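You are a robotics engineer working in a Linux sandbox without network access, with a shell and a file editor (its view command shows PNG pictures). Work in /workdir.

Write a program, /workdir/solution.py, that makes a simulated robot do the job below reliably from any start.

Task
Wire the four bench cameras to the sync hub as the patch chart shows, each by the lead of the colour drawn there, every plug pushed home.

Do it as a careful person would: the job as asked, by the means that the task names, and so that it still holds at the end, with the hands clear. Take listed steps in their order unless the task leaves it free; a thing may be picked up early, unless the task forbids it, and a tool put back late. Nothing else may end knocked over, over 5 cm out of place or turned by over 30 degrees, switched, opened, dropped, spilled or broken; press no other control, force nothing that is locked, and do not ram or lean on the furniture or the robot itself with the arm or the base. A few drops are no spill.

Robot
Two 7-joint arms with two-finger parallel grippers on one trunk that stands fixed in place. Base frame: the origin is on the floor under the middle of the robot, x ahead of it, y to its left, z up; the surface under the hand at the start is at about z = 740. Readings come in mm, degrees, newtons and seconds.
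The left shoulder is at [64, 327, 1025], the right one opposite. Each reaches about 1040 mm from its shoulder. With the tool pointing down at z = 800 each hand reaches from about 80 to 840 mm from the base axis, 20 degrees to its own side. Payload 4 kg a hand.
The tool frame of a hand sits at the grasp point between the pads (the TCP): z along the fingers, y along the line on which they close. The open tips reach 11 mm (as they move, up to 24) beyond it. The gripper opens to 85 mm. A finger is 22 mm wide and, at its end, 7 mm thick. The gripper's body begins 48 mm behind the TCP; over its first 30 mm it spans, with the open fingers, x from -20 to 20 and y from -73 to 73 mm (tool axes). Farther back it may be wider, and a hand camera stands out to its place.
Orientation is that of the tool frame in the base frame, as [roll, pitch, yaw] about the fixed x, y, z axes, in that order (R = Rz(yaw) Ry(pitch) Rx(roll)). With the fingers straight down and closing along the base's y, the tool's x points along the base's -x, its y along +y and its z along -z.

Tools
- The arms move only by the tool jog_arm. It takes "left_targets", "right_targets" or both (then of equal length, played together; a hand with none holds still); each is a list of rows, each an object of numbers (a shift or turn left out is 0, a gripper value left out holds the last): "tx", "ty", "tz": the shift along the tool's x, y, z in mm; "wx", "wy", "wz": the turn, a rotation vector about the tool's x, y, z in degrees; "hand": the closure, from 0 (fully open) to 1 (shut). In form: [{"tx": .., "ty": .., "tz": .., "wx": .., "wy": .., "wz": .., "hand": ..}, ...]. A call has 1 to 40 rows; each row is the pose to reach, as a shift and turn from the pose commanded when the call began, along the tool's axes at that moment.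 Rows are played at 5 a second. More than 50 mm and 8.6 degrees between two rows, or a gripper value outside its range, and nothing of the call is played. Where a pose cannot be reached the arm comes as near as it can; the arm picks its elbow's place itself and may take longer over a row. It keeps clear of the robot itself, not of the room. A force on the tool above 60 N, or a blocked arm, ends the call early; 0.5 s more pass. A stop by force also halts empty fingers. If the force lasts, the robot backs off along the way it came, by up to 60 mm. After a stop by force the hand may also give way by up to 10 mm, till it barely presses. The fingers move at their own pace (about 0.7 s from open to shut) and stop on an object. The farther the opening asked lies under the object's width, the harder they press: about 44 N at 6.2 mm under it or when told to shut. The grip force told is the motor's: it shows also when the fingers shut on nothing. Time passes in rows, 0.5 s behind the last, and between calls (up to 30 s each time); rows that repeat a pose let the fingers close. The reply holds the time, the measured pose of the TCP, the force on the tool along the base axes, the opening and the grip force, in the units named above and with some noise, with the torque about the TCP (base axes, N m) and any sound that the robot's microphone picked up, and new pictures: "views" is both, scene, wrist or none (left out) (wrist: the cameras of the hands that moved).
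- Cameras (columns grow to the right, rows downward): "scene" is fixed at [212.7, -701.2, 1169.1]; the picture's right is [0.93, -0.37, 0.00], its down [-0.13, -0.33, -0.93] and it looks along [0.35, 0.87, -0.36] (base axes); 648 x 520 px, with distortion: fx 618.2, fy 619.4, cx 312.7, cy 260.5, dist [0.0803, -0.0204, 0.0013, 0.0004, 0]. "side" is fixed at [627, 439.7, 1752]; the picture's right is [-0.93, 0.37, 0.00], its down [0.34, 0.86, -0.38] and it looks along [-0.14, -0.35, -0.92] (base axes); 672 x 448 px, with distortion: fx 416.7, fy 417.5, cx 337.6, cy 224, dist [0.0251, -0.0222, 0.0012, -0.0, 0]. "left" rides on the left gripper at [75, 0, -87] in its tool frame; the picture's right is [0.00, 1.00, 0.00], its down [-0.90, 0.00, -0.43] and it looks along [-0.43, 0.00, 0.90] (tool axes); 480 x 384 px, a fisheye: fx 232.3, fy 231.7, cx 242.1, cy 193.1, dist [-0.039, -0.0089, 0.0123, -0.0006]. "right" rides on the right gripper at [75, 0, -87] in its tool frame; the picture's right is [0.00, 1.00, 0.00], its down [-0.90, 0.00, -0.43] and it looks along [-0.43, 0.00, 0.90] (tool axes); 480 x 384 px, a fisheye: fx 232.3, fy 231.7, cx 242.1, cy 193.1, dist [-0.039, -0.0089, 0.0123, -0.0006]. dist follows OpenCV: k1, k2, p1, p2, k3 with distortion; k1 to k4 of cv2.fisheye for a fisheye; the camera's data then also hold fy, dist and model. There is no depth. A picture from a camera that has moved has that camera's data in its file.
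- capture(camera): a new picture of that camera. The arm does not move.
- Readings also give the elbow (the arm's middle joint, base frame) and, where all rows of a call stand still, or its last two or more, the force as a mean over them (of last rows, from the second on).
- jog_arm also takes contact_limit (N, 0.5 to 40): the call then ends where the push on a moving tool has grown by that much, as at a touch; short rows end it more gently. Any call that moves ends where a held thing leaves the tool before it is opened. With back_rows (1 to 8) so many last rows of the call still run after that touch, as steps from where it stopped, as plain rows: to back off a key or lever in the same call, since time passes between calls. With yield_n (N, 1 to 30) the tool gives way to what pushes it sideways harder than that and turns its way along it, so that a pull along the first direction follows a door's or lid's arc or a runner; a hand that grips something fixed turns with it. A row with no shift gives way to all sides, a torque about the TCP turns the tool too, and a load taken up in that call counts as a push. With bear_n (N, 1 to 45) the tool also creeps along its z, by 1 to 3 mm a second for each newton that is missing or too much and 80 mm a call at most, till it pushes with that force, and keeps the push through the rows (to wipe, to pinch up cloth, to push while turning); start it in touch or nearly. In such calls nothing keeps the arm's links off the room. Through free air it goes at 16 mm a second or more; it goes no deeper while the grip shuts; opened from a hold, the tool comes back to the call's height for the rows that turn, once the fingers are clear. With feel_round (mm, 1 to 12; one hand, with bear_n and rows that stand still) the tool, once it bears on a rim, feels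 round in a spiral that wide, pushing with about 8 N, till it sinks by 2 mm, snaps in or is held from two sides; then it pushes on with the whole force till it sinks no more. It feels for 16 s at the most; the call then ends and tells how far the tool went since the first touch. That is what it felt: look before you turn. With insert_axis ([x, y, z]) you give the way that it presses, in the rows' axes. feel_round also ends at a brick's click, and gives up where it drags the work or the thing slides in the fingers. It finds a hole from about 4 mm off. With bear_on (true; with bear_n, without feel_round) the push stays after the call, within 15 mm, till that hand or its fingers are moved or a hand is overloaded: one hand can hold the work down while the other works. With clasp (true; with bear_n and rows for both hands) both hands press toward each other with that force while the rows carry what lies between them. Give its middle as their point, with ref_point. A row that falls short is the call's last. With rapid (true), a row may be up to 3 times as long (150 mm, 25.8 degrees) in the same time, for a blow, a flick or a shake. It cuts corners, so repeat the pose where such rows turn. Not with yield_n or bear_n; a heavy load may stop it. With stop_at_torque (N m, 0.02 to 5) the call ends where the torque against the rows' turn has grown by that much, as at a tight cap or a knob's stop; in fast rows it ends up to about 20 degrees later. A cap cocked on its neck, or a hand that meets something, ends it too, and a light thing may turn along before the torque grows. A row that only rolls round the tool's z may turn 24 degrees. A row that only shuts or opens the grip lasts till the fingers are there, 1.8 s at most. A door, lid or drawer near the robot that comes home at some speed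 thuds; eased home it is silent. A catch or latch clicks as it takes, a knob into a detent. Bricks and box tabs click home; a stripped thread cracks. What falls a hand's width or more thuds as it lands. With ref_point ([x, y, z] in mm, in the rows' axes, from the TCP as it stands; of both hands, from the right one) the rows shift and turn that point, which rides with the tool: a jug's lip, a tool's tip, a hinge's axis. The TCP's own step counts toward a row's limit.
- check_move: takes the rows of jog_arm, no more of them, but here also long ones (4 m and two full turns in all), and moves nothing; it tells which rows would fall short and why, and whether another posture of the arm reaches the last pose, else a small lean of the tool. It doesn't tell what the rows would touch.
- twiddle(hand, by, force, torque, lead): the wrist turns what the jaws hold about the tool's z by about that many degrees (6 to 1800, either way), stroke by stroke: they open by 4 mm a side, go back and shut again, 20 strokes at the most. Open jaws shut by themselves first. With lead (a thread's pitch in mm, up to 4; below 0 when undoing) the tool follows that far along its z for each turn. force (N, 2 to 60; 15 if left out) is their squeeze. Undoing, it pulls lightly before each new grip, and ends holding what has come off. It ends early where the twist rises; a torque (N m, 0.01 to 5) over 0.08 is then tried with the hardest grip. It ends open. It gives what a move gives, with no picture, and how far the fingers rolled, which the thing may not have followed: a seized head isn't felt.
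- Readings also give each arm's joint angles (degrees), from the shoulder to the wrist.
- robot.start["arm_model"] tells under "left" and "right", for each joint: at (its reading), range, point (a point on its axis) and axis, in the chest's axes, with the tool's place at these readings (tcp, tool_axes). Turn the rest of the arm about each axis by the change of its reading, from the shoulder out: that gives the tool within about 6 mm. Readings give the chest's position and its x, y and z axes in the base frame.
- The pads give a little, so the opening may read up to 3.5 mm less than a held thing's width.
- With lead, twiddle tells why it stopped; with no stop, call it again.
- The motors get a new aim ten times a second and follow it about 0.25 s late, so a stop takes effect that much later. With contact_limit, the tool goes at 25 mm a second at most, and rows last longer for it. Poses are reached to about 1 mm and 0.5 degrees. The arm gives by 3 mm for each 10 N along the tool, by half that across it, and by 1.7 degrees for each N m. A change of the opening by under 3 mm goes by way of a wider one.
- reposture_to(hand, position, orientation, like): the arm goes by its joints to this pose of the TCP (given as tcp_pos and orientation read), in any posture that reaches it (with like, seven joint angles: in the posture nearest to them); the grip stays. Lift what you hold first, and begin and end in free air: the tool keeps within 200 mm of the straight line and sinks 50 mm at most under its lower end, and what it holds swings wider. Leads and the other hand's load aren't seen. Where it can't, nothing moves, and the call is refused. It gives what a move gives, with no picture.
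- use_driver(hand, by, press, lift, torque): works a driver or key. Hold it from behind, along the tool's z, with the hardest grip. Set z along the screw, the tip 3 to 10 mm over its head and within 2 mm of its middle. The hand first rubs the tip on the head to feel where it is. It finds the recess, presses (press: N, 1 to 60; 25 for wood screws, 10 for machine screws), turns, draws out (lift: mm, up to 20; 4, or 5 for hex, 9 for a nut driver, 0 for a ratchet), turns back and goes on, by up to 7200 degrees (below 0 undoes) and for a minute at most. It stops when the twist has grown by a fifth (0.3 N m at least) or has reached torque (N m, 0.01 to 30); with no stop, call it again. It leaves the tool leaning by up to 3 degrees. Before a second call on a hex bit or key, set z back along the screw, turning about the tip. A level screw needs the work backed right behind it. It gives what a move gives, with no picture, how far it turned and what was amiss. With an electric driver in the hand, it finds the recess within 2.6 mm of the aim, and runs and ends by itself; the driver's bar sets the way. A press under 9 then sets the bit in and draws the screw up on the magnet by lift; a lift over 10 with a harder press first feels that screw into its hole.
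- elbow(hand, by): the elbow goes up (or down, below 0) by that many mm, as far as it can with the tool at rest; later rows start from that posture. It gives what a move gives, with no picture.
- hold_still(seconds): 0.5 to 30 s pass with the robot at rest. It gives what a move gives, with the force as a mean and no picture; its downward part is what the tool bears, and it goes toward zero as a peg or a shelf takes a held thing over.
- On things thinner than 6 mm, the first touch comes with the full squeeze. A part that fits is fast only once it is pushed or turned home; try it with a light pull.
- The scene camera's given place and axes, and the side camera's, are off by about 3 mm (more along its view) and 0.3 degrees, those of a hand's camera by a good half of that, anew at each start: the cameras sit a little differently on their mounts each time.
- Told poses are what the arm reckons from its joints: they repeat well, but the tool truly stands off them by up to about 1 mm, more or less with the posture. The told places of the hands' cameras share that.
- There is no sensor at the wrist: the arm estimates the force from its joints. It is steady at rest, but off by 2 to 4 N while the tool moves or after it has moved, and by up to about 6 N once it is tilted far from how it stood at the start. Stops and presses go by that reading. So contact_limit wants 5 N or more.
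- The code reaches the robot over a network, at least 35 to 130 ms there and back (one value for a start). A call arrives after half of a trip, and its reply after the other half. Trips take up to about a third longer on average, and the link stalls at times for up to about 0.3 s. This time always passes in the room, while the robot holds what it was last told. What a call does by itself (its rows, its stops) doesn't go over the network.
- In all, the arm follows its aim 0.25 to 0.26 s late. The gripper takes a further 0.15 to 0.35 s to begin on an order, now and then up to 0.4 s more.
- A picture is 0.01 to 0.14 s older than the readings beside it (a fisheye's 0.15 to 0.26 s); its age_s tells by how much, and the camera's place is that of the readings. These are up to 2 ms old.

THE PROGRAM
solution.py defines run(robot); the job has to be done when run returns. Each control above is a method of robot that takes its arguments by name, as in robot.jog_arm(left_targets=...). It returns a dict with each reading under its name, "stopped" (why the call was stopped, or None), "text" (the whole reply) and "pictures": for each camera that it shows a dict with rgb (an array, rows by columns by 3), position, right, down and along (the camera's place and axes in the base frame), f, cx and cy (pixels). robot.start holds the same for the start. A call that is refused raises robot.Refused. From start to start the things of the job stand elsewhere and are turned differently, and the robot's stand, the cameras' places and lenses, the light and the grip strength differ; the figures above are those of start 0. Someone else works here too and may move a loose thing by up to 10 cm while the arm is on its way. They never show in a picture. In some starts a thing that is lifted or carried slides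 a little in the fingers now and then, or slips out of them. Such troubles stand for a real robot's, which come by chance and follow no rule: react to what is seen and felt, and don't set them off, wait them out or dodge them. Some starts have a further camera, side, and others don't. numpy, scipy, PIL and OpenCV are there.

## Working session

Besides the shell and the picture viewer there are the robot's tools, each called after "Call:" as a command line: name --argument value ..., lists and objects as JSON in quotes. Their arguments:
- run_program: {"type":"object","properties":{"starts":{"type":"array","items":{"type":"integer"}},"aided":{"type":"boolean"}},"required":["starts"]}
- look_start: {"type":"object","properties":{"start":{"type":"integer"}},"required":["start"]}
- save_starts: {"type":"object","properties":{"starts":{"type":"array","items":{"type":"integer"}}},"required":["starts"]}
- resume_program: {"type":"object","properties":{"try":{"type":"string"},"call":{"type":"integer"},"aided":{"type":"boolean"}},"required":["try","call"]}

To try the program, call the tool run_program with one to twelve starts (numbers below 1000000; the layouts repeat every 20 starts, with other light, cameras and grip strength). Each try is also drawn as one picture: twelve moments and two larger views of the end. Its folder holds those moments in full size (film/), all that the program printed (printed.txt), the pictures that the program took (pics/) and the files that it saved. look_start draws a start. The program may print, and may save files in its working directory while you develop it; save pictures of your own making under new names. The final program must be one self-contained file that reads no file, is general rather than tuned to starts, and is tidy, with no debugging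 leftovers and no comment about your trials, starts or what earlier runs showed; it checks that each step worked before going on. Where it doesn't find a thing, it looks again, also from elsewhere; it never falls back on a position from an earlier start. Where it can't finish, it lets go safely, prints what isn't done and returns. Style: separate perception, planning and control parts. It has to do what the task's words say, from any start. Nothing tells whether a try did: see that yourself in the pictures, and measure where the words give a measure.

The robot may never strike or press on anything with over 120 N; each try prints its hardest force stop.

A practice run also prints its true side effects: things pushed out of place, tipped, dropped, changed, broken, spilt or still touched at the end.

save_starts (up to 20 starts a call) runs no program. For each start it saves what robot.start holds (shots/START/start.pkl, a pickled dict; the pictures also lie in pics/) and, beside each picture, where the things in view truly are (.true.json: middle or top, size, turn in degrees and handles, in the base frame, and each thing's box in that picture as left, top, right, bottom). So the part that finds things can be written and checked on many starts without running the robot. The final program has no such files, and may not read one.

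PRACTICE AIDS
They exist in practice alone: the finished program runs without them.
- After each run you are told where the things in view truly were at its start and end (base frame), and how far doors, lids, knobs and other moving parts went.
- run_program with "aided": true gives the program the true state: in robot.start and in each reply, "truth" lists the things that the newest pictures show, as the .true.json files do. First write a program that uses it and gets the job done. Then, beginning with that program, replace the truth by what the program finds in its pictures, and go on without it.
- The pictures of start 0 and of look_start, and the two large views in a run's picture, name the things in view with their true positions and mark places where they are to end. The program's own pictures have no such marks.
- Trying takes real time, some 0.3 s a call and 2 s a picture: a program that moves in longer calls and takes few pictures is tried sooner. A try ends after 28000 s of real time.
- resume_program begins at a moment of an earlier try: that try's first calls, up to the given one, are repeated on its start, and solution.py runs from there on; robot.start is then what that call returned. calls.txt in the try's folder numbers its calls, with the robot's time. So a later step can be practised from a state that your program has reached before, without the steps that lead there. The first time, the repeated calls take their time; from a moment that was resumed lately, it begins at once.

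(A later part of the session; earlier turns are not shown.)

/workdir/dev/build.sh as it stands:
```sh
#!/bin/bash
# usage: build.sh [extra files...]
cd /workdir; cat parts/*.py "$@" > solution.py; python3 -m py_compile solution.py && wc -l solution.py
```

```bash
cd /workdir; cat parts/65_order.py
```

```text
# ======================================================================================
# Planning: the order of the moves
# ======================================================================================

MAX_SPAN = 405.0  # plugs farther apart than this drag each other
LEFT, RIGHT = 0, 1
COURSE_POINTS = 32


def resting_place(end, spot, other, limit):
    """A plug's place at a spot, headed as its cable would turn it, to the nearest 15 degrees."""
    outward = 1 if end == LEFT else -1
    dx, dy = (spot[0] - other[0]) * outward, (spot[1] - other[1]) * outward
    yaw = math.degrees(math.atan2(-dx, dy)) + outward * 0.27 * max(math.hypot(dx, dy) - 200, 0)
    return (*spot, 15 * round(max(-limit, min(yaw, limit)) / 15))


class Lead(NamedTuple):
    """For a lead's left and right plug: its socket, its place and whether it is in that socket.

    The left plug gets the left socket, so that the cable neither twists nor loops.
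    """

    colour: str
    sockets: tuple
    places: tuple
    seated: tuple

    def after(self, end, place, seated):
        """The lead once a plug is at a place; the cable turns the other plug if that is loose."""
        other, other_seated = self.places[1 - end], self.seated[1 - end]
        if not other_seated:
            other = resting_place(1 - end, other[:2], place, 75)
        order = 1 if end == LEFT else -1
        return Lead(self.colour, self.sockets, (place, other)[::order], (seated, other_seated)[::order])

    def allows(self, end, place):
        """Whether one plug can go to a place while the other stays where it is."""
        other = self.places[1 - end]
        in_order = (place[1] - other[1]) * (1 if end == LEFT else -1) > 30
        return in_order and 70 < math.dist(place[:2], other[:2]) < MAX_SPAN


@dataclass(frozen=True)
class Move:
    """A hand takes one end of a lead to its socket, or else lays it down at a spot."""

    colour: str
    end: int
    side: str
    grip: Grip
    spot: tuple
    socket: str


def along_plugs(places, distances):
    """Points, as x + iy, at so many mm ahead of the fronts of plugs at places."""
    places = np.asarray(places, float)
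    return places[..., :1] + 1j * places[..., 1:2] + np.exp(1j * np.radians(places[..., 2:])) * distances


def lead_courses(places):
    """Points, as x + iy, along leads that bend as little as they can between their two plugs."""
    places = np.asarray(places, float)
    plugs = along_plugs(places, np.linspace(NOSE_LENGTH, -BODY_LENGTH - BOOT_LENGTH, 4))
    first, last = np.radians(places[:, LEFT, 2:]), np.radians(places[:, RIGHT, 2:])
    share = (np.arange(COURSE_POINTS - 8) + 0.5) / (COURSE_POINTS - 8)
    bends = np.sin(np.pi * np.outer([1, 2], share))
    heading = first + np.pi + (last - first + np.pi) * share
    for _ in range(10):
        steps = np.exp(1j * heading) * CABLE_LENGTH / len(share)
        miss = plugs[:, RIGHT, -1:] - plugs[:, LEFT, -1:] - steps.sum(axis=1, keepdims=True)
        effect = 1j * steps @ bends.T
        normal = (effect[:, :, None].conj() * effect[:, None]).real + 1000 * np.eye(2)
        amounts = np.linalg.solve(normal, (effect.conj() * miss).real[..., None])[..., 0]
        heading = heading + np.clip(amounts, -0.5, 0.5) @ bends
    return np.hstack([plugs[:, LEFT], plugs[:, LEFT, -1:] + steps.cumsum(axis=1), plugs[:, RIGHT]])


def likely_cover(courses, middles):
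    """From 0 to 1: how likely leads along courses lie in the way of taking plugs."""
    return np.clip((48 - np.abs(courses - middles).min(axis=-1, initial=np.inf)) / 38, 0, 1) ** 2


@dataclass
class Outlook:
    """The bench after some moves.

    cover[lead, end, other] tells how another lead hides a plug. pairs holds each two leads' Pair
    by their indices, and snags what that pair is still likely to cost.
    """

    leads: tuple
    courses: np.ndarray
    cover: np.ndarray
    pairs: dict
    snags: dict
    moves: tuple = ()
    cost: float = 0.0
    estimate: float = 0.0

    @property
    def loose(self):
        return sum(lead.seated.count(False) for lead in self.leads)


class Planner:
    """Searches for few moves that seat all plugs without burying, dragging or hooking a lead.

    A plug that no one hand can take to its socket is first laid down where the other reaches it,
    and one that lies where another lead is to run is first moved aside.
    """

    BEAMS, SPOTS_KEPT = (70, 200), 2
    FAIR_COST = 4.5  # of seating one plug; a dearer plan calls for a wider search
    MOST_LAID_DOWN = 3  # moves in a row that seat no plug
    SPOTS = list(itertools.product((-70, -110, -150, -190, -230), range(-416, 417, 32)))
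    ASKEWS = 0, 10, 20, -20
    TILT_COSTS = {15: 0.0, 5: 0.15, -5: 0.3, -15: 0.4}
    COVER_COST, PERCH_COST, ASIDE_COST, DETOUR_COST, WAIT_COST, WAY_COST = 7.0, 4.0, 0.8, 3.0, 0.4, 1 / 600

    def __init__(self, reaches, bench, sockets):
        """sockets gives, by name, each socket's place and the sides that know it closely."""
        self.reaches, self.bench, self.sockets = reaches, bench, sockets
        self.setbacks, self.times_moved = Counter(), Counter()

    def note_moved(self, move):
        self.times_moved[move.colour, move.end] += 1

    def note_setback(self, move):
        self.setbacks[move.colour, move.end, move.side, move.grip.tilt] += 1

    @lru_cache(maxsize=None)
    def _grips(self, place, askews=(0,), height=BODY_HEIGHT / 2):
        """The grips with which the hands reach a plug at a place, by (side, tilt)."""
        plug, found = self.bench.plug_at(place, height), {}
        for (side, reach), tilt, askew in itertools.product(self.reaches.items(), self.TILT_COSTS, askews):
            if (side, tilt) in found or reach.sign * place[1] < -ZONE or (tilt < 0 and place[0] > -70):
                continue
            grip = Grip(tilt, askew * reach.sign)
            if reach.reaches(self.bench.frame, grip.on(plug), grip.on(plug).moved(HOVER * UP)):
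                found[side, tilt] = grip
        return found

    @lru_cache(maxsize=20000)
    def _ways(self, start, spot=None, socket=None):
        """The sides and grips that take a plug from a place to a spot or into a socket."""
        if socket:
            place, sides = self.sockets[socket]
            ends = [way for way in self._grips(place, height=SOCKET_HEIGHT) if way[0] in sides]
        else:
            ends = self._grips(spot)
        return [(side, grip) for (side, tilt), grip in self._grips(start, self.ASKEWS).items()
                if (side, tilt) in ends]

    def _goals(self, lead):
        return [self.sockets[name][0] for name in lead.sockets]

    @lru_cache(maxsize=10000)
    def _detours(self, lead):
        """How often, at the least, a plug of a lead has yet to be laid down on its way."""
        loose, goals = [end for end in (LEFT, RIGHT) if not lead.seated[end]], self._goals(lead)
        direct = [end for end in loose if self._ways(lead.places[end], socket=lead.sockets[end])]
        ready = len(loose) < 2 or any(lead.allows(end, goals[end]) for end in direct)
        return max(len(loose) - len(direct), int(not ready))

    @lru_cache(maxsize=10000)
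    def _cost_left(self, lead):
        """About what it takes to seat the rest of a lead, were no other lead in the way."""
        way = sum(math.dist(place[:2], goal[:2]) for place, goal in zip(lead.places, self._goals(lead)))
        return lead.seated.count(False) + self.DETOUR_COST * self._detours(lead) + self.WAY_COST * way

    def _options(self, lead, end):
        """Each move of one plug, with the lead after it and its own cost."""
        def way_cost(way):
            side, grip = way
            setbacks = self.setbacks[lead.colour, end, side, grip.tilt]
            return self.TILT_COSTS[grip.tilt] + 0.01 * abs(grip.askew) + 0.4 * setbacks

        targets = [(self._goals(lead)[end], lead.sockets[end])]
        targets += [(resting_place(end, spot, lead.places[1 - end], 45), None) for spot in self.SPOTS]
        options = []
        for place, socket in targets:
            spot, length = None if socket else place, math.dist(lead.places[end][:2], place[:2])
            allowed = (lead.allows(end, place) or lead.seated[1 - end]) if socket else (
                lead.allows(end, place) and length > 45)
            ways = self._ways(lead.places[end], spot, socket) if allowed else []
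            if ways:
                way, after = min(ways, key=way_cost), lead.after(end, place, bool(socket))
                span = math.dist(*(place[:2] for place in after.places))
                cost = 1 + way_cost(way) + self.WAY_COST * length + max(span - 320, 0) / 200
                cost += self.ASIDE_COST * bool(spot) * (1 + self.times_moved[lead.colour, end])
                options.append((Move(lead.colour, end, *way, spot, socket), after, cost))
        return options

    def _pair_goals(self, leads, key):
        return tuple(goal[1] for index in key for goal in self._goals(leads[index]))

    def _pair_steps(self, outlook, index, end, afters):
        """For each pair that a lead is in, what each of its moves makes of that pair."""
        targets, steps = [(after.places[end][1], after.seated[end]) for after in afters], {}
        for key, pair in outlook.pairs.items():
            if index in key:
                goals, plug = self._pair_goals(outlook.leads, key), 2 * key.index(index) + end
                by_target = {target: pair_step(pair, goals, plug, *target) for target in set(targets)}
                steps[key] = [by_target[target] for target in targets]
        return steps

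    def _waiting(self, outlook, index):
        """How many other leads have a plug that was laid down and is still loose."""
        moved = {*self.times_moved, *((move.colour, move.end) for move in outlook.moves)}
        return sum(any((lead.colour, end) in moved and not lead.seated[end] for end in (LEFT, RIGHT))
                   for k, lead in enumerate(outlook.leads) if k != index)

    def _followers(self, outlook, index, end, options, courses):
        """The outlooks after the most promising moves of one plug."""
        moves, afters, costs = zip(*options)
        middles = along_plugs([lead.places for lead in outlook.leads], -BODY_LENGTH / 2)
        moved = along_plugs([after.places[end] for after in afters], -BODY_LENGTH / 2)
        cover = np.repeat(outlook.cover[None], len(moves), axis=0)
        from_moved, from_kept = (np.abs(middles - middles[index, k])[..., 0] for k in (end, 1 - end))
        following = np.maximum(from_kept / (from_kept + from_moved + 1) - 0.4, 0)
        staying = 1 - np.abs(moved - middles[index, end])[:, None] * following / 20
        cover[:, :, :, index] = np.maximum(likely_cover(courses[:, None, None], middles),
                                           staying * outlook.cover[:, :, index])
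        cover[:, index, end] = likely_cover(outlook.courses, moved[:, None])
        cover[:, index, :, index] = 0
        seated = np.repeat([[lead.seated for lead in outlook.leads]], len(moves), axis=0)
        seated[:, index] = [after.seated for after in afters]
        cover[seated] = 0

        overhang = np.maximum(-BENCH_DEPTH - courses.real.min(axis=1), 0) / 100
        steps = self._pair_steps(outlook, index, end, afters)
        snags_now, snags_left = sum((np.array([step[1:] for step in row]).T for row in steps.values()),
                                    np.zeros((2, len(moves))))
        costs = (outlook.cost + np.array(costs) + overhang + snags_now + self.WAIT_COST * self._waiting(outlook, index)
                 + self.COVER_COST * outlook.cover[index, end].max()
                 + self.PERCH_COST * cover[:, index, end].max(axis=1))
        others = (sum(self._cost_left(lead) for k, lead in enumerate(outlook.leads) if k != index)
                  + sum(snag for key, snag in outlook.snags.items() if key not in steps))
        lasting = np.where(seated.all(axis=2), 1.0, 0.4)[:, None, None]
        estimates = (costs + list(map(self._cost_left, afters)) + others + snags_left
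                     + self.COVER_COST * (cover * lasting).max(axis=3).sum(axis=(1, 2)))
        kinds = {}
        for k in np.argsort(estimates):
            kinds.setdefault((moves[k].socket, self._detours(afters[k])), []).append(k)
        for k in (k for kind in kinds.values() for k in kind[:self.SPOTS_KEPT]):
            leads, all_courses = list(outlook.leads), outlook.courses.copy()
            leads[index], all_courses[index] = afters[k], courses[k]
            pairs = {**outlook.pairs, **{key: row[k][0] for key, row in steps.items()}}
            snags = {**outlook.snags, **{key: row[k][2] for key, row in steps.items()}}
            yield Outlook(tuple(leads), all_courses, cover[k].copy(), pairs, snags, outlook.moves + (moves[k],),
                          costs[k], estimates[k])

    def _varied(self, outlooks, count):
        """The most promising outlooks, with only a few that have moved the same plugs."""
        groups = {}
        for outlook in sorted(outlooks, key=lambda o: o.estimate):
            moved = frozenset((move.colour, move.end, move.socket) for move in outlook.moves)
            group = groups.setdefault((moved, tuple(map(self._detours, outlook.leads))), {})
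            if len(group) < 2:
                group.setdefault(outlook.leads, outlook)
        kept = [outlook for group in groups.values() for outlook in group.values()]
        return sorted(kept, key=lambda o: o.estimate)[:count]

    def in_reach(self, place):
        return bool(self._grips(place, self.ASKEWS))

    def refuge(self, move, lead, other_courses):
        """A clear spot where the hand that makes a move can lay the plug down if that move fails."""
        place = lead.places[move.end]
        spots = [place] + [option.spot for option, _, _ in self._options(lead, move.end)
                           if option.spot and (move.side, move.grip.tilt) in self._grips(option.spot)]
        middles = along_plugs(spots, -BODY_LENGTH / 2)
        costs = (self.COVER_COST * likely_cover(other_courses, middles[:, None]).max(axis=1, initial=0)
                 + np.abs(middles - middles[0])[:, 0] / 150)
        return spots[costs.argmin()]

    def _search(self, start, width):
        """The best outlook that a beam search of some width gets to, seating one more plug each round."""
        @lru_cache(maxsize=150)
        def options(lead, end):
            found = self._options(lead, end)
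            return found and (found, lead_courses([after.places for _, after, _ in found]))

        beam = [start]
        while beam:
            best, one_more_seated = beam[0], []
            for _ in range(1 + self.MOST_LAID_DOWN):
                followers = [follower for outlook in beam for index, lead in enumerate(outlook.leads)
                             for end in (LEFT, RIGHT) if not lead.seated[end] and options(lead, end)
                             for follower in self._followers(outlook, index, end, *options(lead, end))]
                one_more_seated += [f for f in followers if f.moves[-1].socket]
                beam = self._varied([f for f in followers if f.moves[-1].spot], width)
            beam = self._varied(one_more_seated, width)
        return best

    def plan(self, leads, courses, cover, pairs):
        """The moves of the best plan found, which may stop short of the whole job."""
        snags = {key: pair_snags(pair, self._pair_goals(leads, key)) for key, pair in pairs.items()}
        start = Outlook(tuple(leads), courses, cover, pairs, snags)
        for width in self.BEAMS:
            best = self._search(start, width)
            if not best.loose and best.cost < self.FAIR_COST * start.loose:
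                break
        return best.moves
```

```bash
cd /workdir; cat parts/80_job.py; cat dev/dbg_save.py
```

```text
# ======================================================================================
# Control: the job
# ======================================================================================


class Station:
    """Both hands at the bench; one works while the other waits high up on its own side."""

    def __init__(self, robot):
        self.hands = {side: Hand(robot, side) for side in SIDES}
        self.hub = None

    def vantage(self, hand, back, out, up, tilt=0.0, yaw=0.0):
        """The tool pose that puts a hand's camera so far before, beside and above the hub's ports."""
        return tool_for_camera(self.hub.world([-back, out * hand.sign, up]), self.hub.yaw + yaw * hand.sign, tilt)

    def waiting_pose(self, hand):
        return self.vantage(hand, 200, 300, 330)

    def park(self, *hands):
        for hand in hands:
            if hand.pose.gap(self.waiting_pose(hand))[0] > 5:
                hand.move(self.waiting_pose(hand), rest=2)
                hand.unwind()

    def use(self, side):
        self.park(*(hand for hand in self.hands.values() if hand.side != side))
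        return self.hands[side]

    def look(self, side, *vantage, opening=None):
        hand = self.use(side)
        return hand.look_from(self.vantage(hand, *vantage), opening)

    def leave(self):
        """Lay down whatever is still held, and take both hands clear."""
        if self.hub:
            bench = BenchMap(self.hub)
            for hand in self.hands.values():
                hand.let_go((-110, bench.cell(hand.pose).imag, 0))
            self.park(*self.hands.values())

    def heard(self, sound):
        return sum(hand.heard[sound] for hand in self.hands.values())


class Survey:
    """Finds the hub, the cameras and the chart's wiring, looking from more places if it must."""

    def __init__(self, station):
        self.station = station

    @staticmethod
    def _look_until(what, rounds, find):
        views = []
        for new_views in rounds:
            views += new_views
            for some in (new_views, views):
                found = find(some)
                if found:
                    return found
        raise Stuck(f"{what} could not be made out")

    def find_hub(self):
        def find(views):
            score, hub = hub_pattern().search(views, Pose.level([640, 0, SOCKET_Z]), 220, 360,
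                                              (-12, -6, 0, 6, 12))[0]
            return score > 0.5 and hub

        hands = sorted(self.station.hands.values(), key=lambda hand: hand.sign * hand.pose.p[1])
        rounds = ([hand.look_from(tool_for_camera([x, y * hand.sign, z], 0, tilt), FULL_OPENING) for hand in hands]
                  for x, y, z, tilt in ((350, 170, 1080, 28), (420, 140, 1020, 25), (330, 260, 1020, 25)))
        return self._look_until("the hub", rounds, find)

    def _sides(self):
        """The sides, beginning with the one whose hand can make room for the other."""
        return sorted(SIDES, key=lambda side: SIDES[side] * self.station.hub.p[1])

    def find_cameras(self):
        def find(views):
            found = camera_pattern().search(views, self.station.hub, 30, 420, (0,), count=len(LETTERS))
            if len(found) < len(LETTERS) or found[-1][0] < 0.4:
                return None
            poses = [Pose.level(pose.p, self.station.hub.yaw) for _, pose in found]
            cameras, worst = assign_letters(views, poses, camera_pattern)
            return worst > 0.3 and cameras

        rounds = ([self.station.look(side, *vantage) for side in self._sides() for vantage in vantages]
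                  for vantages in ([(190, 230, 190, 20)], [(170, 310, 140, 15), (170, 170, 140, 15)]))
        return self._look_until("the cameras", rounds, find)

    def read_wiring(self):
        def find(views):
            around = Pose.level(self.station.hub.world([220, 0, CHART_Z - SOCKET_Z]), self.station.hub.yaw)
            score, chart = chart_pattern().search(views, around, 100, 200, np.arange(-24, 25, 8))[0]
            return score > 0.55 and read_chart(views, chart)

        rounds = ([self.station.look(side, *vantage)]
                  for vantage in ((130, 130, 330, 58, -5), (110, 60, 300, 62), (170, 150, 320, 55, -10))
                  for side in self._sides()[::-1])
        return self._look_until("the chart", rounds, find)

    def calibrate(self, side, cameras):
        """Let a hand look closely at the hub and at the cameras on its side."""
        station, hand = self.station, self.station.hands[side]
        outs = {letter: hand.sign * station.hub.local(pose.p)[1] for letter, pose in cameras.items()}
        own = {letter: cameras[letter] for letter in sorted(cameras, key=outs.get, reverse=True) if outs[letter] > 0}
        views = []
        for back, up in ((165, 105), (150, 125)):
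            vantages = [(back, outs[letter], up, 15) for letter in own]
            vantages += [(back, 15, up, 15), (back - 25, -15, up + 45, 8, 25)]
            views += [station.look(side, *vantage) for vantage in vantages]
            miss = hand.calibration.fit(views, {"hub": station.hub, **own})
            if miss < 0.3 and set(own) <= set(hand.calibration.fixtures):
                return
        raise Stuck(f"the sockets could not be made out with the {side} hand")

    def run(self):
        """Returns the wiring, as {letter: (colour, port)}."""
        for hand in self.station.hands.values():
            hand.unwind()
        self.station.hub = self.find_hub()
        self.station.use(self._sides()[1])
        cameras = self.find_cameras()
        wiring = self.read_wiring()
        for side in self._sides()[::-1]:
            self.calibrate(side, cameras)
        self.station.hub = self.station.hands["left"].calibration.fixtures["hub"]
        return wiring


@dataclass
class Find:
    """What the pictures show of a lead: which of its sockets it is in, its loose plugs, its cells."""

    seated: dict
    loose: list
    cells: np.ndarray

    @property
    def whole(self):
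        return len(self.seated) + len(self.loose) == 2 and len(self.cells) > 0


class Job:
    """Looks at the bench, plans, makes the plan's first move, and so on till all plugs are home."""

    MOST_MOVES = 60
    VANTAGES = ((200, 300, 330), (190, 90, 230), (240, 380, 230), (290, 200, 260))

    def __init__(self, station, wiring):
        self.station, self.hands = station, station.hands
        self.bench = BenchMap(station.hub)
        self.sockets, self.known = {}, {}
        for letter, (colour, port) in wiring.items():
            for name in (letter, str(port)):
                sides = [side for side, hand in self.hands.items() if hand.socket(name)]
                self.known[name] = (self.bench.place(self.hands[sides[0]].socket(name)), sides)
            self.sockets[colour] = tuple(sorted((letter, str(port)), key=lambda name: -self._socket_y(name)))
        reaches = {side: hand.reach for side, hand in self.hands.items()}
        self.planner, self.tug_planner = Planner(reaches, self.bench, self.known), TugPlanner(reaches, self.bench)
        self.views, self.finds = [], {}
        self.pairs, self.lifted = {}, None
        self.home = set()
        self.failed_picks = Counter()
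        self.pops = 0  # how often a plug had been heard to come out before the last inspection

    def undone(self):
        return [f"the {colour} lead to {'camera' if name in LETTERS else 'port'} {name}"
                for colour, names in self.sockets.items() for name in names if name not in self.home]

    def _socket_y(self, name):
        return self.known[name][0][1]

    def _find(self, colour):
        sockets = {name: self.hands[self.known[name][1][0]].socket(name) for name in self.sockets[colour]}
        seated = {name: pose for name, pose in sockets.items() if shows_plug(self.views, colour, pose)}
        found = distinct_plugs([plug for view in self.views if len(seated) < 2
                                for plug in find_plugs(view, colour, self.bench, seated.values())])
        return Find(seated, [pose for _, pose in found[:2 - len(seated)]],
                    lead_cells(self.views, colour, self.bench, seated.values()))

    def _look_at_bench(self):
        """Find the leads, looking from more places while a plug doesn't show."""
        self.views, self.finds = [], {}
        self.station.park(*self.hands.values())
        for vantage in self.VANTAGES:
            self.views += [self.station.look(side, *vantage) for side in SIDES]
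            for colour in self.sockets:
                if colour not in self.finds or not self.finds[colour].whole:
                    self.finds[colour] = self._find(colour)
            if all(find.whole for find in self.finds.values()):
                break
        self.home &= {name for find in self.finds.values() for name in find.seated}

    def _lead(self, colour):
        find, names = self.finds[colour], self.sockets[colour]
        leftward = sum(pose.R[:, 1] for pose in find.loose) + self.bench.frame.R[:, 1]
        loose = sorted(find.loose, key=lambda pose: pose.p @ leftward)
        places = [self.known[name][0] if name in find.seated else self.bench.place(loose.pop()) for name in names]
        return Lead(colour, names, tuple(places), tuple(name in find.seated for name in names))

    def _cover(self, leads):
        """How each lead covers the others' loose plugs."""
        cover = np.zeros((len(leads), 2, len(leads)))
        for index, end, other in np.ndindex(cover.shape):
            if other != index and not leads[index].seated[end]:
                plug = self.bench.plug_at(leads[index].places[end])
                view = min(self.views, key=lambda v: np.linalg.norm(v.pose.p - plug.p))
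                cover[index, end, other] = plug_cover(view, leads[other].colour, plug)
        return cover

    def _pair(self, first, second):
        """How two leads lie on one another: as seen where that is plain, else as their plugs have passed."""
        colours = first.colour, second.colour
        places, seated = first.places + second.places, first.seated + second.seated
        ys, contact = tuple(place[1] for place in places), close_to(*(self.finds[c].cells for c in colours), 10)
        if not len(contact):
            pair = Pair.seen(ys, seated, [places.index(min(places)) // 2])._replace(upper=None)
        elif colours not in self.pairs or (Pair(ys).gap > 0 and not any(seated)):
            y = contact.imag.mean()
            view = self.station.look("left" if y > 0 else "right", 250, abs(y), 200)
            pair = Pair.seen(ys, seated, upper_leads(view, colours, self.bench))
        else:
            plugs = list(itertools.product(colours, (LEFT, RIGHT)))
            pair = self.pairs[colours].now(ys, seated, plugs.index(self.lifted) if self.lifted in plugs else None)
        self.pairs[colours] = pair
        return pair

    def _obstacles(self):
        return Obstacles(self.bench, map(self._socket_y, LETTERS),
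                         [self._socket_y(name) for find in self.finds.values() for name in find.seated])

    def _hemmed_in(self, lead, end):
        """Whether a plug lies under the cable that hangs from its other end, or where no hand gets at it."""
        plug, obstacles = self.bench.plug_at(lead.places[end]), self._obstacles()
        if lead.seated[1 - end]:
            hanging = trace_cable(self.finds[lead.colour].cells, lead.places[1 - end])[:int(130 / TRACE_STEP)]
            if len(close_to(hanging, along_plugs(lead.places[end], -BODY_LENGTH / 2), 18)):
                return True
        grips = (Grip(tilt).with_room(plug, obstacles, hand.reach, self.bench)
                 for tilt in (15, 5) for hand in self.hands.values())
        return not (self.planner.in_reach(lead.places[end]) and any(grips))

    def _tug(self, colour, place=None):
        """Draw a plug at a place, or one that doesn't show, into the open; returns whether that was tried."""
        find = self.finds[colour]
        if not len(find.cells):
            return False
        course = trace_cable(find.cells, place) if place else []
        if len(course) * TRACE_STEP < 80:
            ends = [end for end in map(self.bench.place, (*find.seated.values(), *find.loose)) if end != place]
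            course = trace_cable(find.cells, ends[0] if ends else rear_place(find.cells))[::-1]
        others = np.concatenate([other.cells for other in self.finds.values() if other is not find])
        anchors = [self.bench.cell(pose) for pose in find.seated.values()]
        leftward = self.sockets[colour][RIGHT] in find.seated if anchors else course[0].imag > course[-1].imag
        tug = self.tug_planner.plan(colour, find.cells, course, others, anchors, 1 if leftward else -1,
                                    self._obstacles())
        if tug:
            self.failed_picks[colour, LEFT] = self.failed_picks[colour, RIGHT] = 0
            hand = self.station.use(tug.side)
            try:
                hand.tug(tug)
            except Setback as setback:
                print(f"Setback: {setback}.")
                hand.withdraw()
        return bool(tug)

    def _make(self, move, lead, other_courses):
        hand, plug = self.station.use(move.side), (move.colour, move.end)
        try:
            hand.pick(lead.colour, self.bench.plug_at(lead.places[move.end]), move.grip,
                      self.finds[lead.colour].seated.values(), self._obstacles())
            self.failed_picks[plug], self.lifted = 0, plug
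            self.planner.note_moved(move)
            if move.socket:
                hand.plug_in(hand.socket(move.socket))
                self.home.add(move.socket)
            else:
                hand.put_down(move.spot)
        except Setback as setback:
            print(f"Setback: {setback}.")
            if self.lifted != plug:
                self.failed_picks[plug] += 0.5 if isinstance(setback, Slip) else 1
            self.planner.note_setback(move)
            hand.let_go(self.planner.refuge(move, lead, other_courses))

    def _advance(self):
        """Free a plug that doesn't show or can't be taken, or else make the best move."""
        if any(self._tug(colour) for colour, find in self.finds.items() if not find.whole):
            return
        colours = [colour for colour, find in self.finds.items() if find.whole]
        leads = [self._lead(colour) for colour in colours]
        courses = np.array([spread_over(self.finds[colour].cells, COURSE_POINTS) for colour in colours])
        pairs = {(i, k): self._pair(leads[i], leads[k]) for i, k in itertools.combinations(range(len(leads)), 2)}
        self.lifted = None
        moves = self.planner.plan(leads, courses, self._cover(leads), pairs) if leads else ()
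        for lead, end in itertools.product(leads, (LEFT, RIGHT)):
            if lead.seated[end]:
                continue
            hindered = not moves or self.failed_picks[lead.colour, end] > 1 or self._hemmed_in(lead, end)
            if hindered and self._tug(lead.colour, lead.places[end]):
                return
        if not moves:
            raise Stuck("no plug that is still loose is in sight and in reach")
        index = colours.index(moves[0].colour)
        self._make(moves[0], leads[index], np.delete(courses, index, axis=0))

    def _inspect(self):
        """Look closely at every plug in its socket, and push home any that isn't."""
        self.home.clear()
        doubted, self.pops = self.station.heard("pop") > self.pops, self.station.heard("pop")
        for side, hand in self.hands.items():
            for colour, name in ((colour, name) for colour, names in self.sockets.items() for name in names):
                out = hand.sign * self._socket_y(name)
                if out > 0:
                    try:
                        hand.see_home(colour, hand.socket(name),
                                      self.station.look(side, 150, out, 165, 15, opening=2 * Hand.RELEASE), doubted)
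                        self.home.add(name)
                    except Setback as setback:
                        print(f"Setback: {setback}.")
                        hand.withdraw()

    def run(self):
        for _ in range(self.MOST_MOVES):
            self._look_at_bench()
            if any(len(find.seated) < 2 for find in self.finds.values()):
                self._advance()
                continue
            self._inspect()
            if not self.undone():
                return
        raise Stuck("too many moves have failed")


def run(robot):
    station, job = Station(robot), None
    try:
        job = Job(station, Survey(station).run())
        job.run()
    except (Stuck, robot.Refused) as reason:
        print(f"Giving up: {reason}.")
    finally:
        station.leave()
    undone = job.undone() if job else ["all four leads"]
    print("Not done: " + ", ".join(undone) + "." if undone else "All four cameras are wired as the chart shows.")


import pickle as _pk, builtins as _bi, traceback as _tb
_n=[0]
LOG=open('log.txt','w',buffering=1)
np.set_printoptions(precision=1,suppress=True,linewidth=200)
def log(*a): _bi.print(*a,file=LOG)
def print(*a): _bi.print(*a); log('PRINT',*a)
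_look=Arm.look
def _look2(self):
    v=_look(self); _n[0]+=1; v.n=_n[0]
    _pk.dump(dict(pic=dict(self.reply['pictures'][self.side]),tool=(self.pose.p,self.pose.R),opening=self.opening,mount=self.calibration.mount,side=self.side,truth=self.reply.get('truth'),t=self.reply['t']),open(f'v{_n[0]:03d}.pkl','wb'))
    log('   look',_n[0],self.side)
    return v
Arm.look=_look2
_call=Arm._call; _c=[0]
def _call2(self,control,**o):
    ok=_call(self,control,**o); _c[0]+=1
    extra=[l[:110] for l in self.reply['text'].split('\n') if l.strip() and not l.startswith(('stops so far','t:','left_','right_','chest','right joints','left joints'))]
    P=self.pose
    if control!='capture':
        log('  ',f'#{_c[0]}',self.side[0],self.reply['t'],len(o.get(self.side+'_targets',[])),P.p,round(P.yaw,1),'F',self.force,'w',self.opening,'E',self.elbow.round().astype(int).tolist(),'j',self.joints.round().astype(int).tolist(),*[k for k in o if 'targets' not in k],*extra)
    elif any('heard' in l for l in extra): log('   ',*[l for l in extra if 'heard' in l])
    return ok
Arm._call=_call2
def _mv(m): return f"{m.colour[0]}{'LR'[m.end]}{m.side[0]}{'' if m.grip==Grip(15,0) else (m.grip.tilt,m.grip.askew)}>{m.socket or m.spot}".replace(' ','')
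_se=Planner._search
def _se2(self,*a):
    self.best=_se(self,*a); return self.best
Planner._search=_se2
_plan=Planner.plan
def _plan2(self,leads,courses,cover,pairs):
    log('SCENE',' '.join(f"{l.colour[0]}:"+'|'.join('*' if s else ','.join(map(str,p)) for p,s in zip(l.places,l.seated)) for l in leads),'cover',[f"{leads[i].colour[0]}{'LR'[e]}<{leads[j].colour[0]}{cover[i,e,j]:.1f}" for i,e,j in np.argwhere(cover>0)])
    log('PAIRS',*[f"{leads[i].colour[0]}{leads[k].colour[0]}{p.crossings}{'' if p.upper is None else leads[(i,k)[p.upper]].colour[0]}" for (i,k),p in pairs.items() if p.crossings or p.upper is not None])
    r=_plan(self,leads,courses,cover,pairs); log('PLAN',*map(_mv,r),round(self.best.cost,1)); log('  mem',__import__('resource').getrusage(0).ru_maxrss//1024,round(__import__('time').process_time())); return r
Planner.plan=_plan2
_tp=TugPlanner.plan
def _tp2(self,colour,*a):
    r=_tp(self,colour,*a); log('TUG',colour,r and (r.side,self.bench.place(r.start),self.bench.place(r.path[-1]))); return r
TugPlanner.plan=_tp2
_ul=upper_leads
def upper_leads(v,c,b):
    r=_ul(v,c,b); log('UPPER',v.n,*c,[c[k][0] for k in r]); return r
_la=leads_across
def leads_across(v,c,p,h):
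    r=_la(v,c,p,h)
    if len(r): log('   across',c,h,len(r),r.min(),r.max())
    return r
_adv=plug_advance
def plug_advance(v,c,p):
    r=_adv(v,c,p); log('   advance',c,r if r is None else round(r,1)); return r
_dep=Hand._depth
def _dep2(self,s):
    log('   depth',s.local((self.pose@self.held).p)); return _dep(self,s)
Hand._depth=_dep2
_sr=Survey.run
def _sr2(self):
    r=_sr(self); log('SURVEY',r,self.station.hub.p,round(self.station.hub.yaw,1))
    _pk.dump({s:(h.calibration.mount,{k:(p.p,p.R) for k,p in h.calibration.fixtures.items()}) for s,h in self.station.hands.items()},open('cal.pkl','wb'))
    return r
Survey.run=_sr2
_run=run
def run(robot):
    try: _run(robot)
    except Exception: log(_tb.format_exc()); raise
Job.MOST_MOVES=30
```

```bash
cd /workdir/dev; ./build.sh dev/dbg_save.py; rm -rf /tmp/parts_v7; cp -r ../parts /tmp/parts_v7; du -sh /workdir/runs; df -h /workdir | tail -1
```

```text
2168 solution.py
7.1G	/workdir/runs
/dev/vda        252G  8.7G   73G  11% /
```

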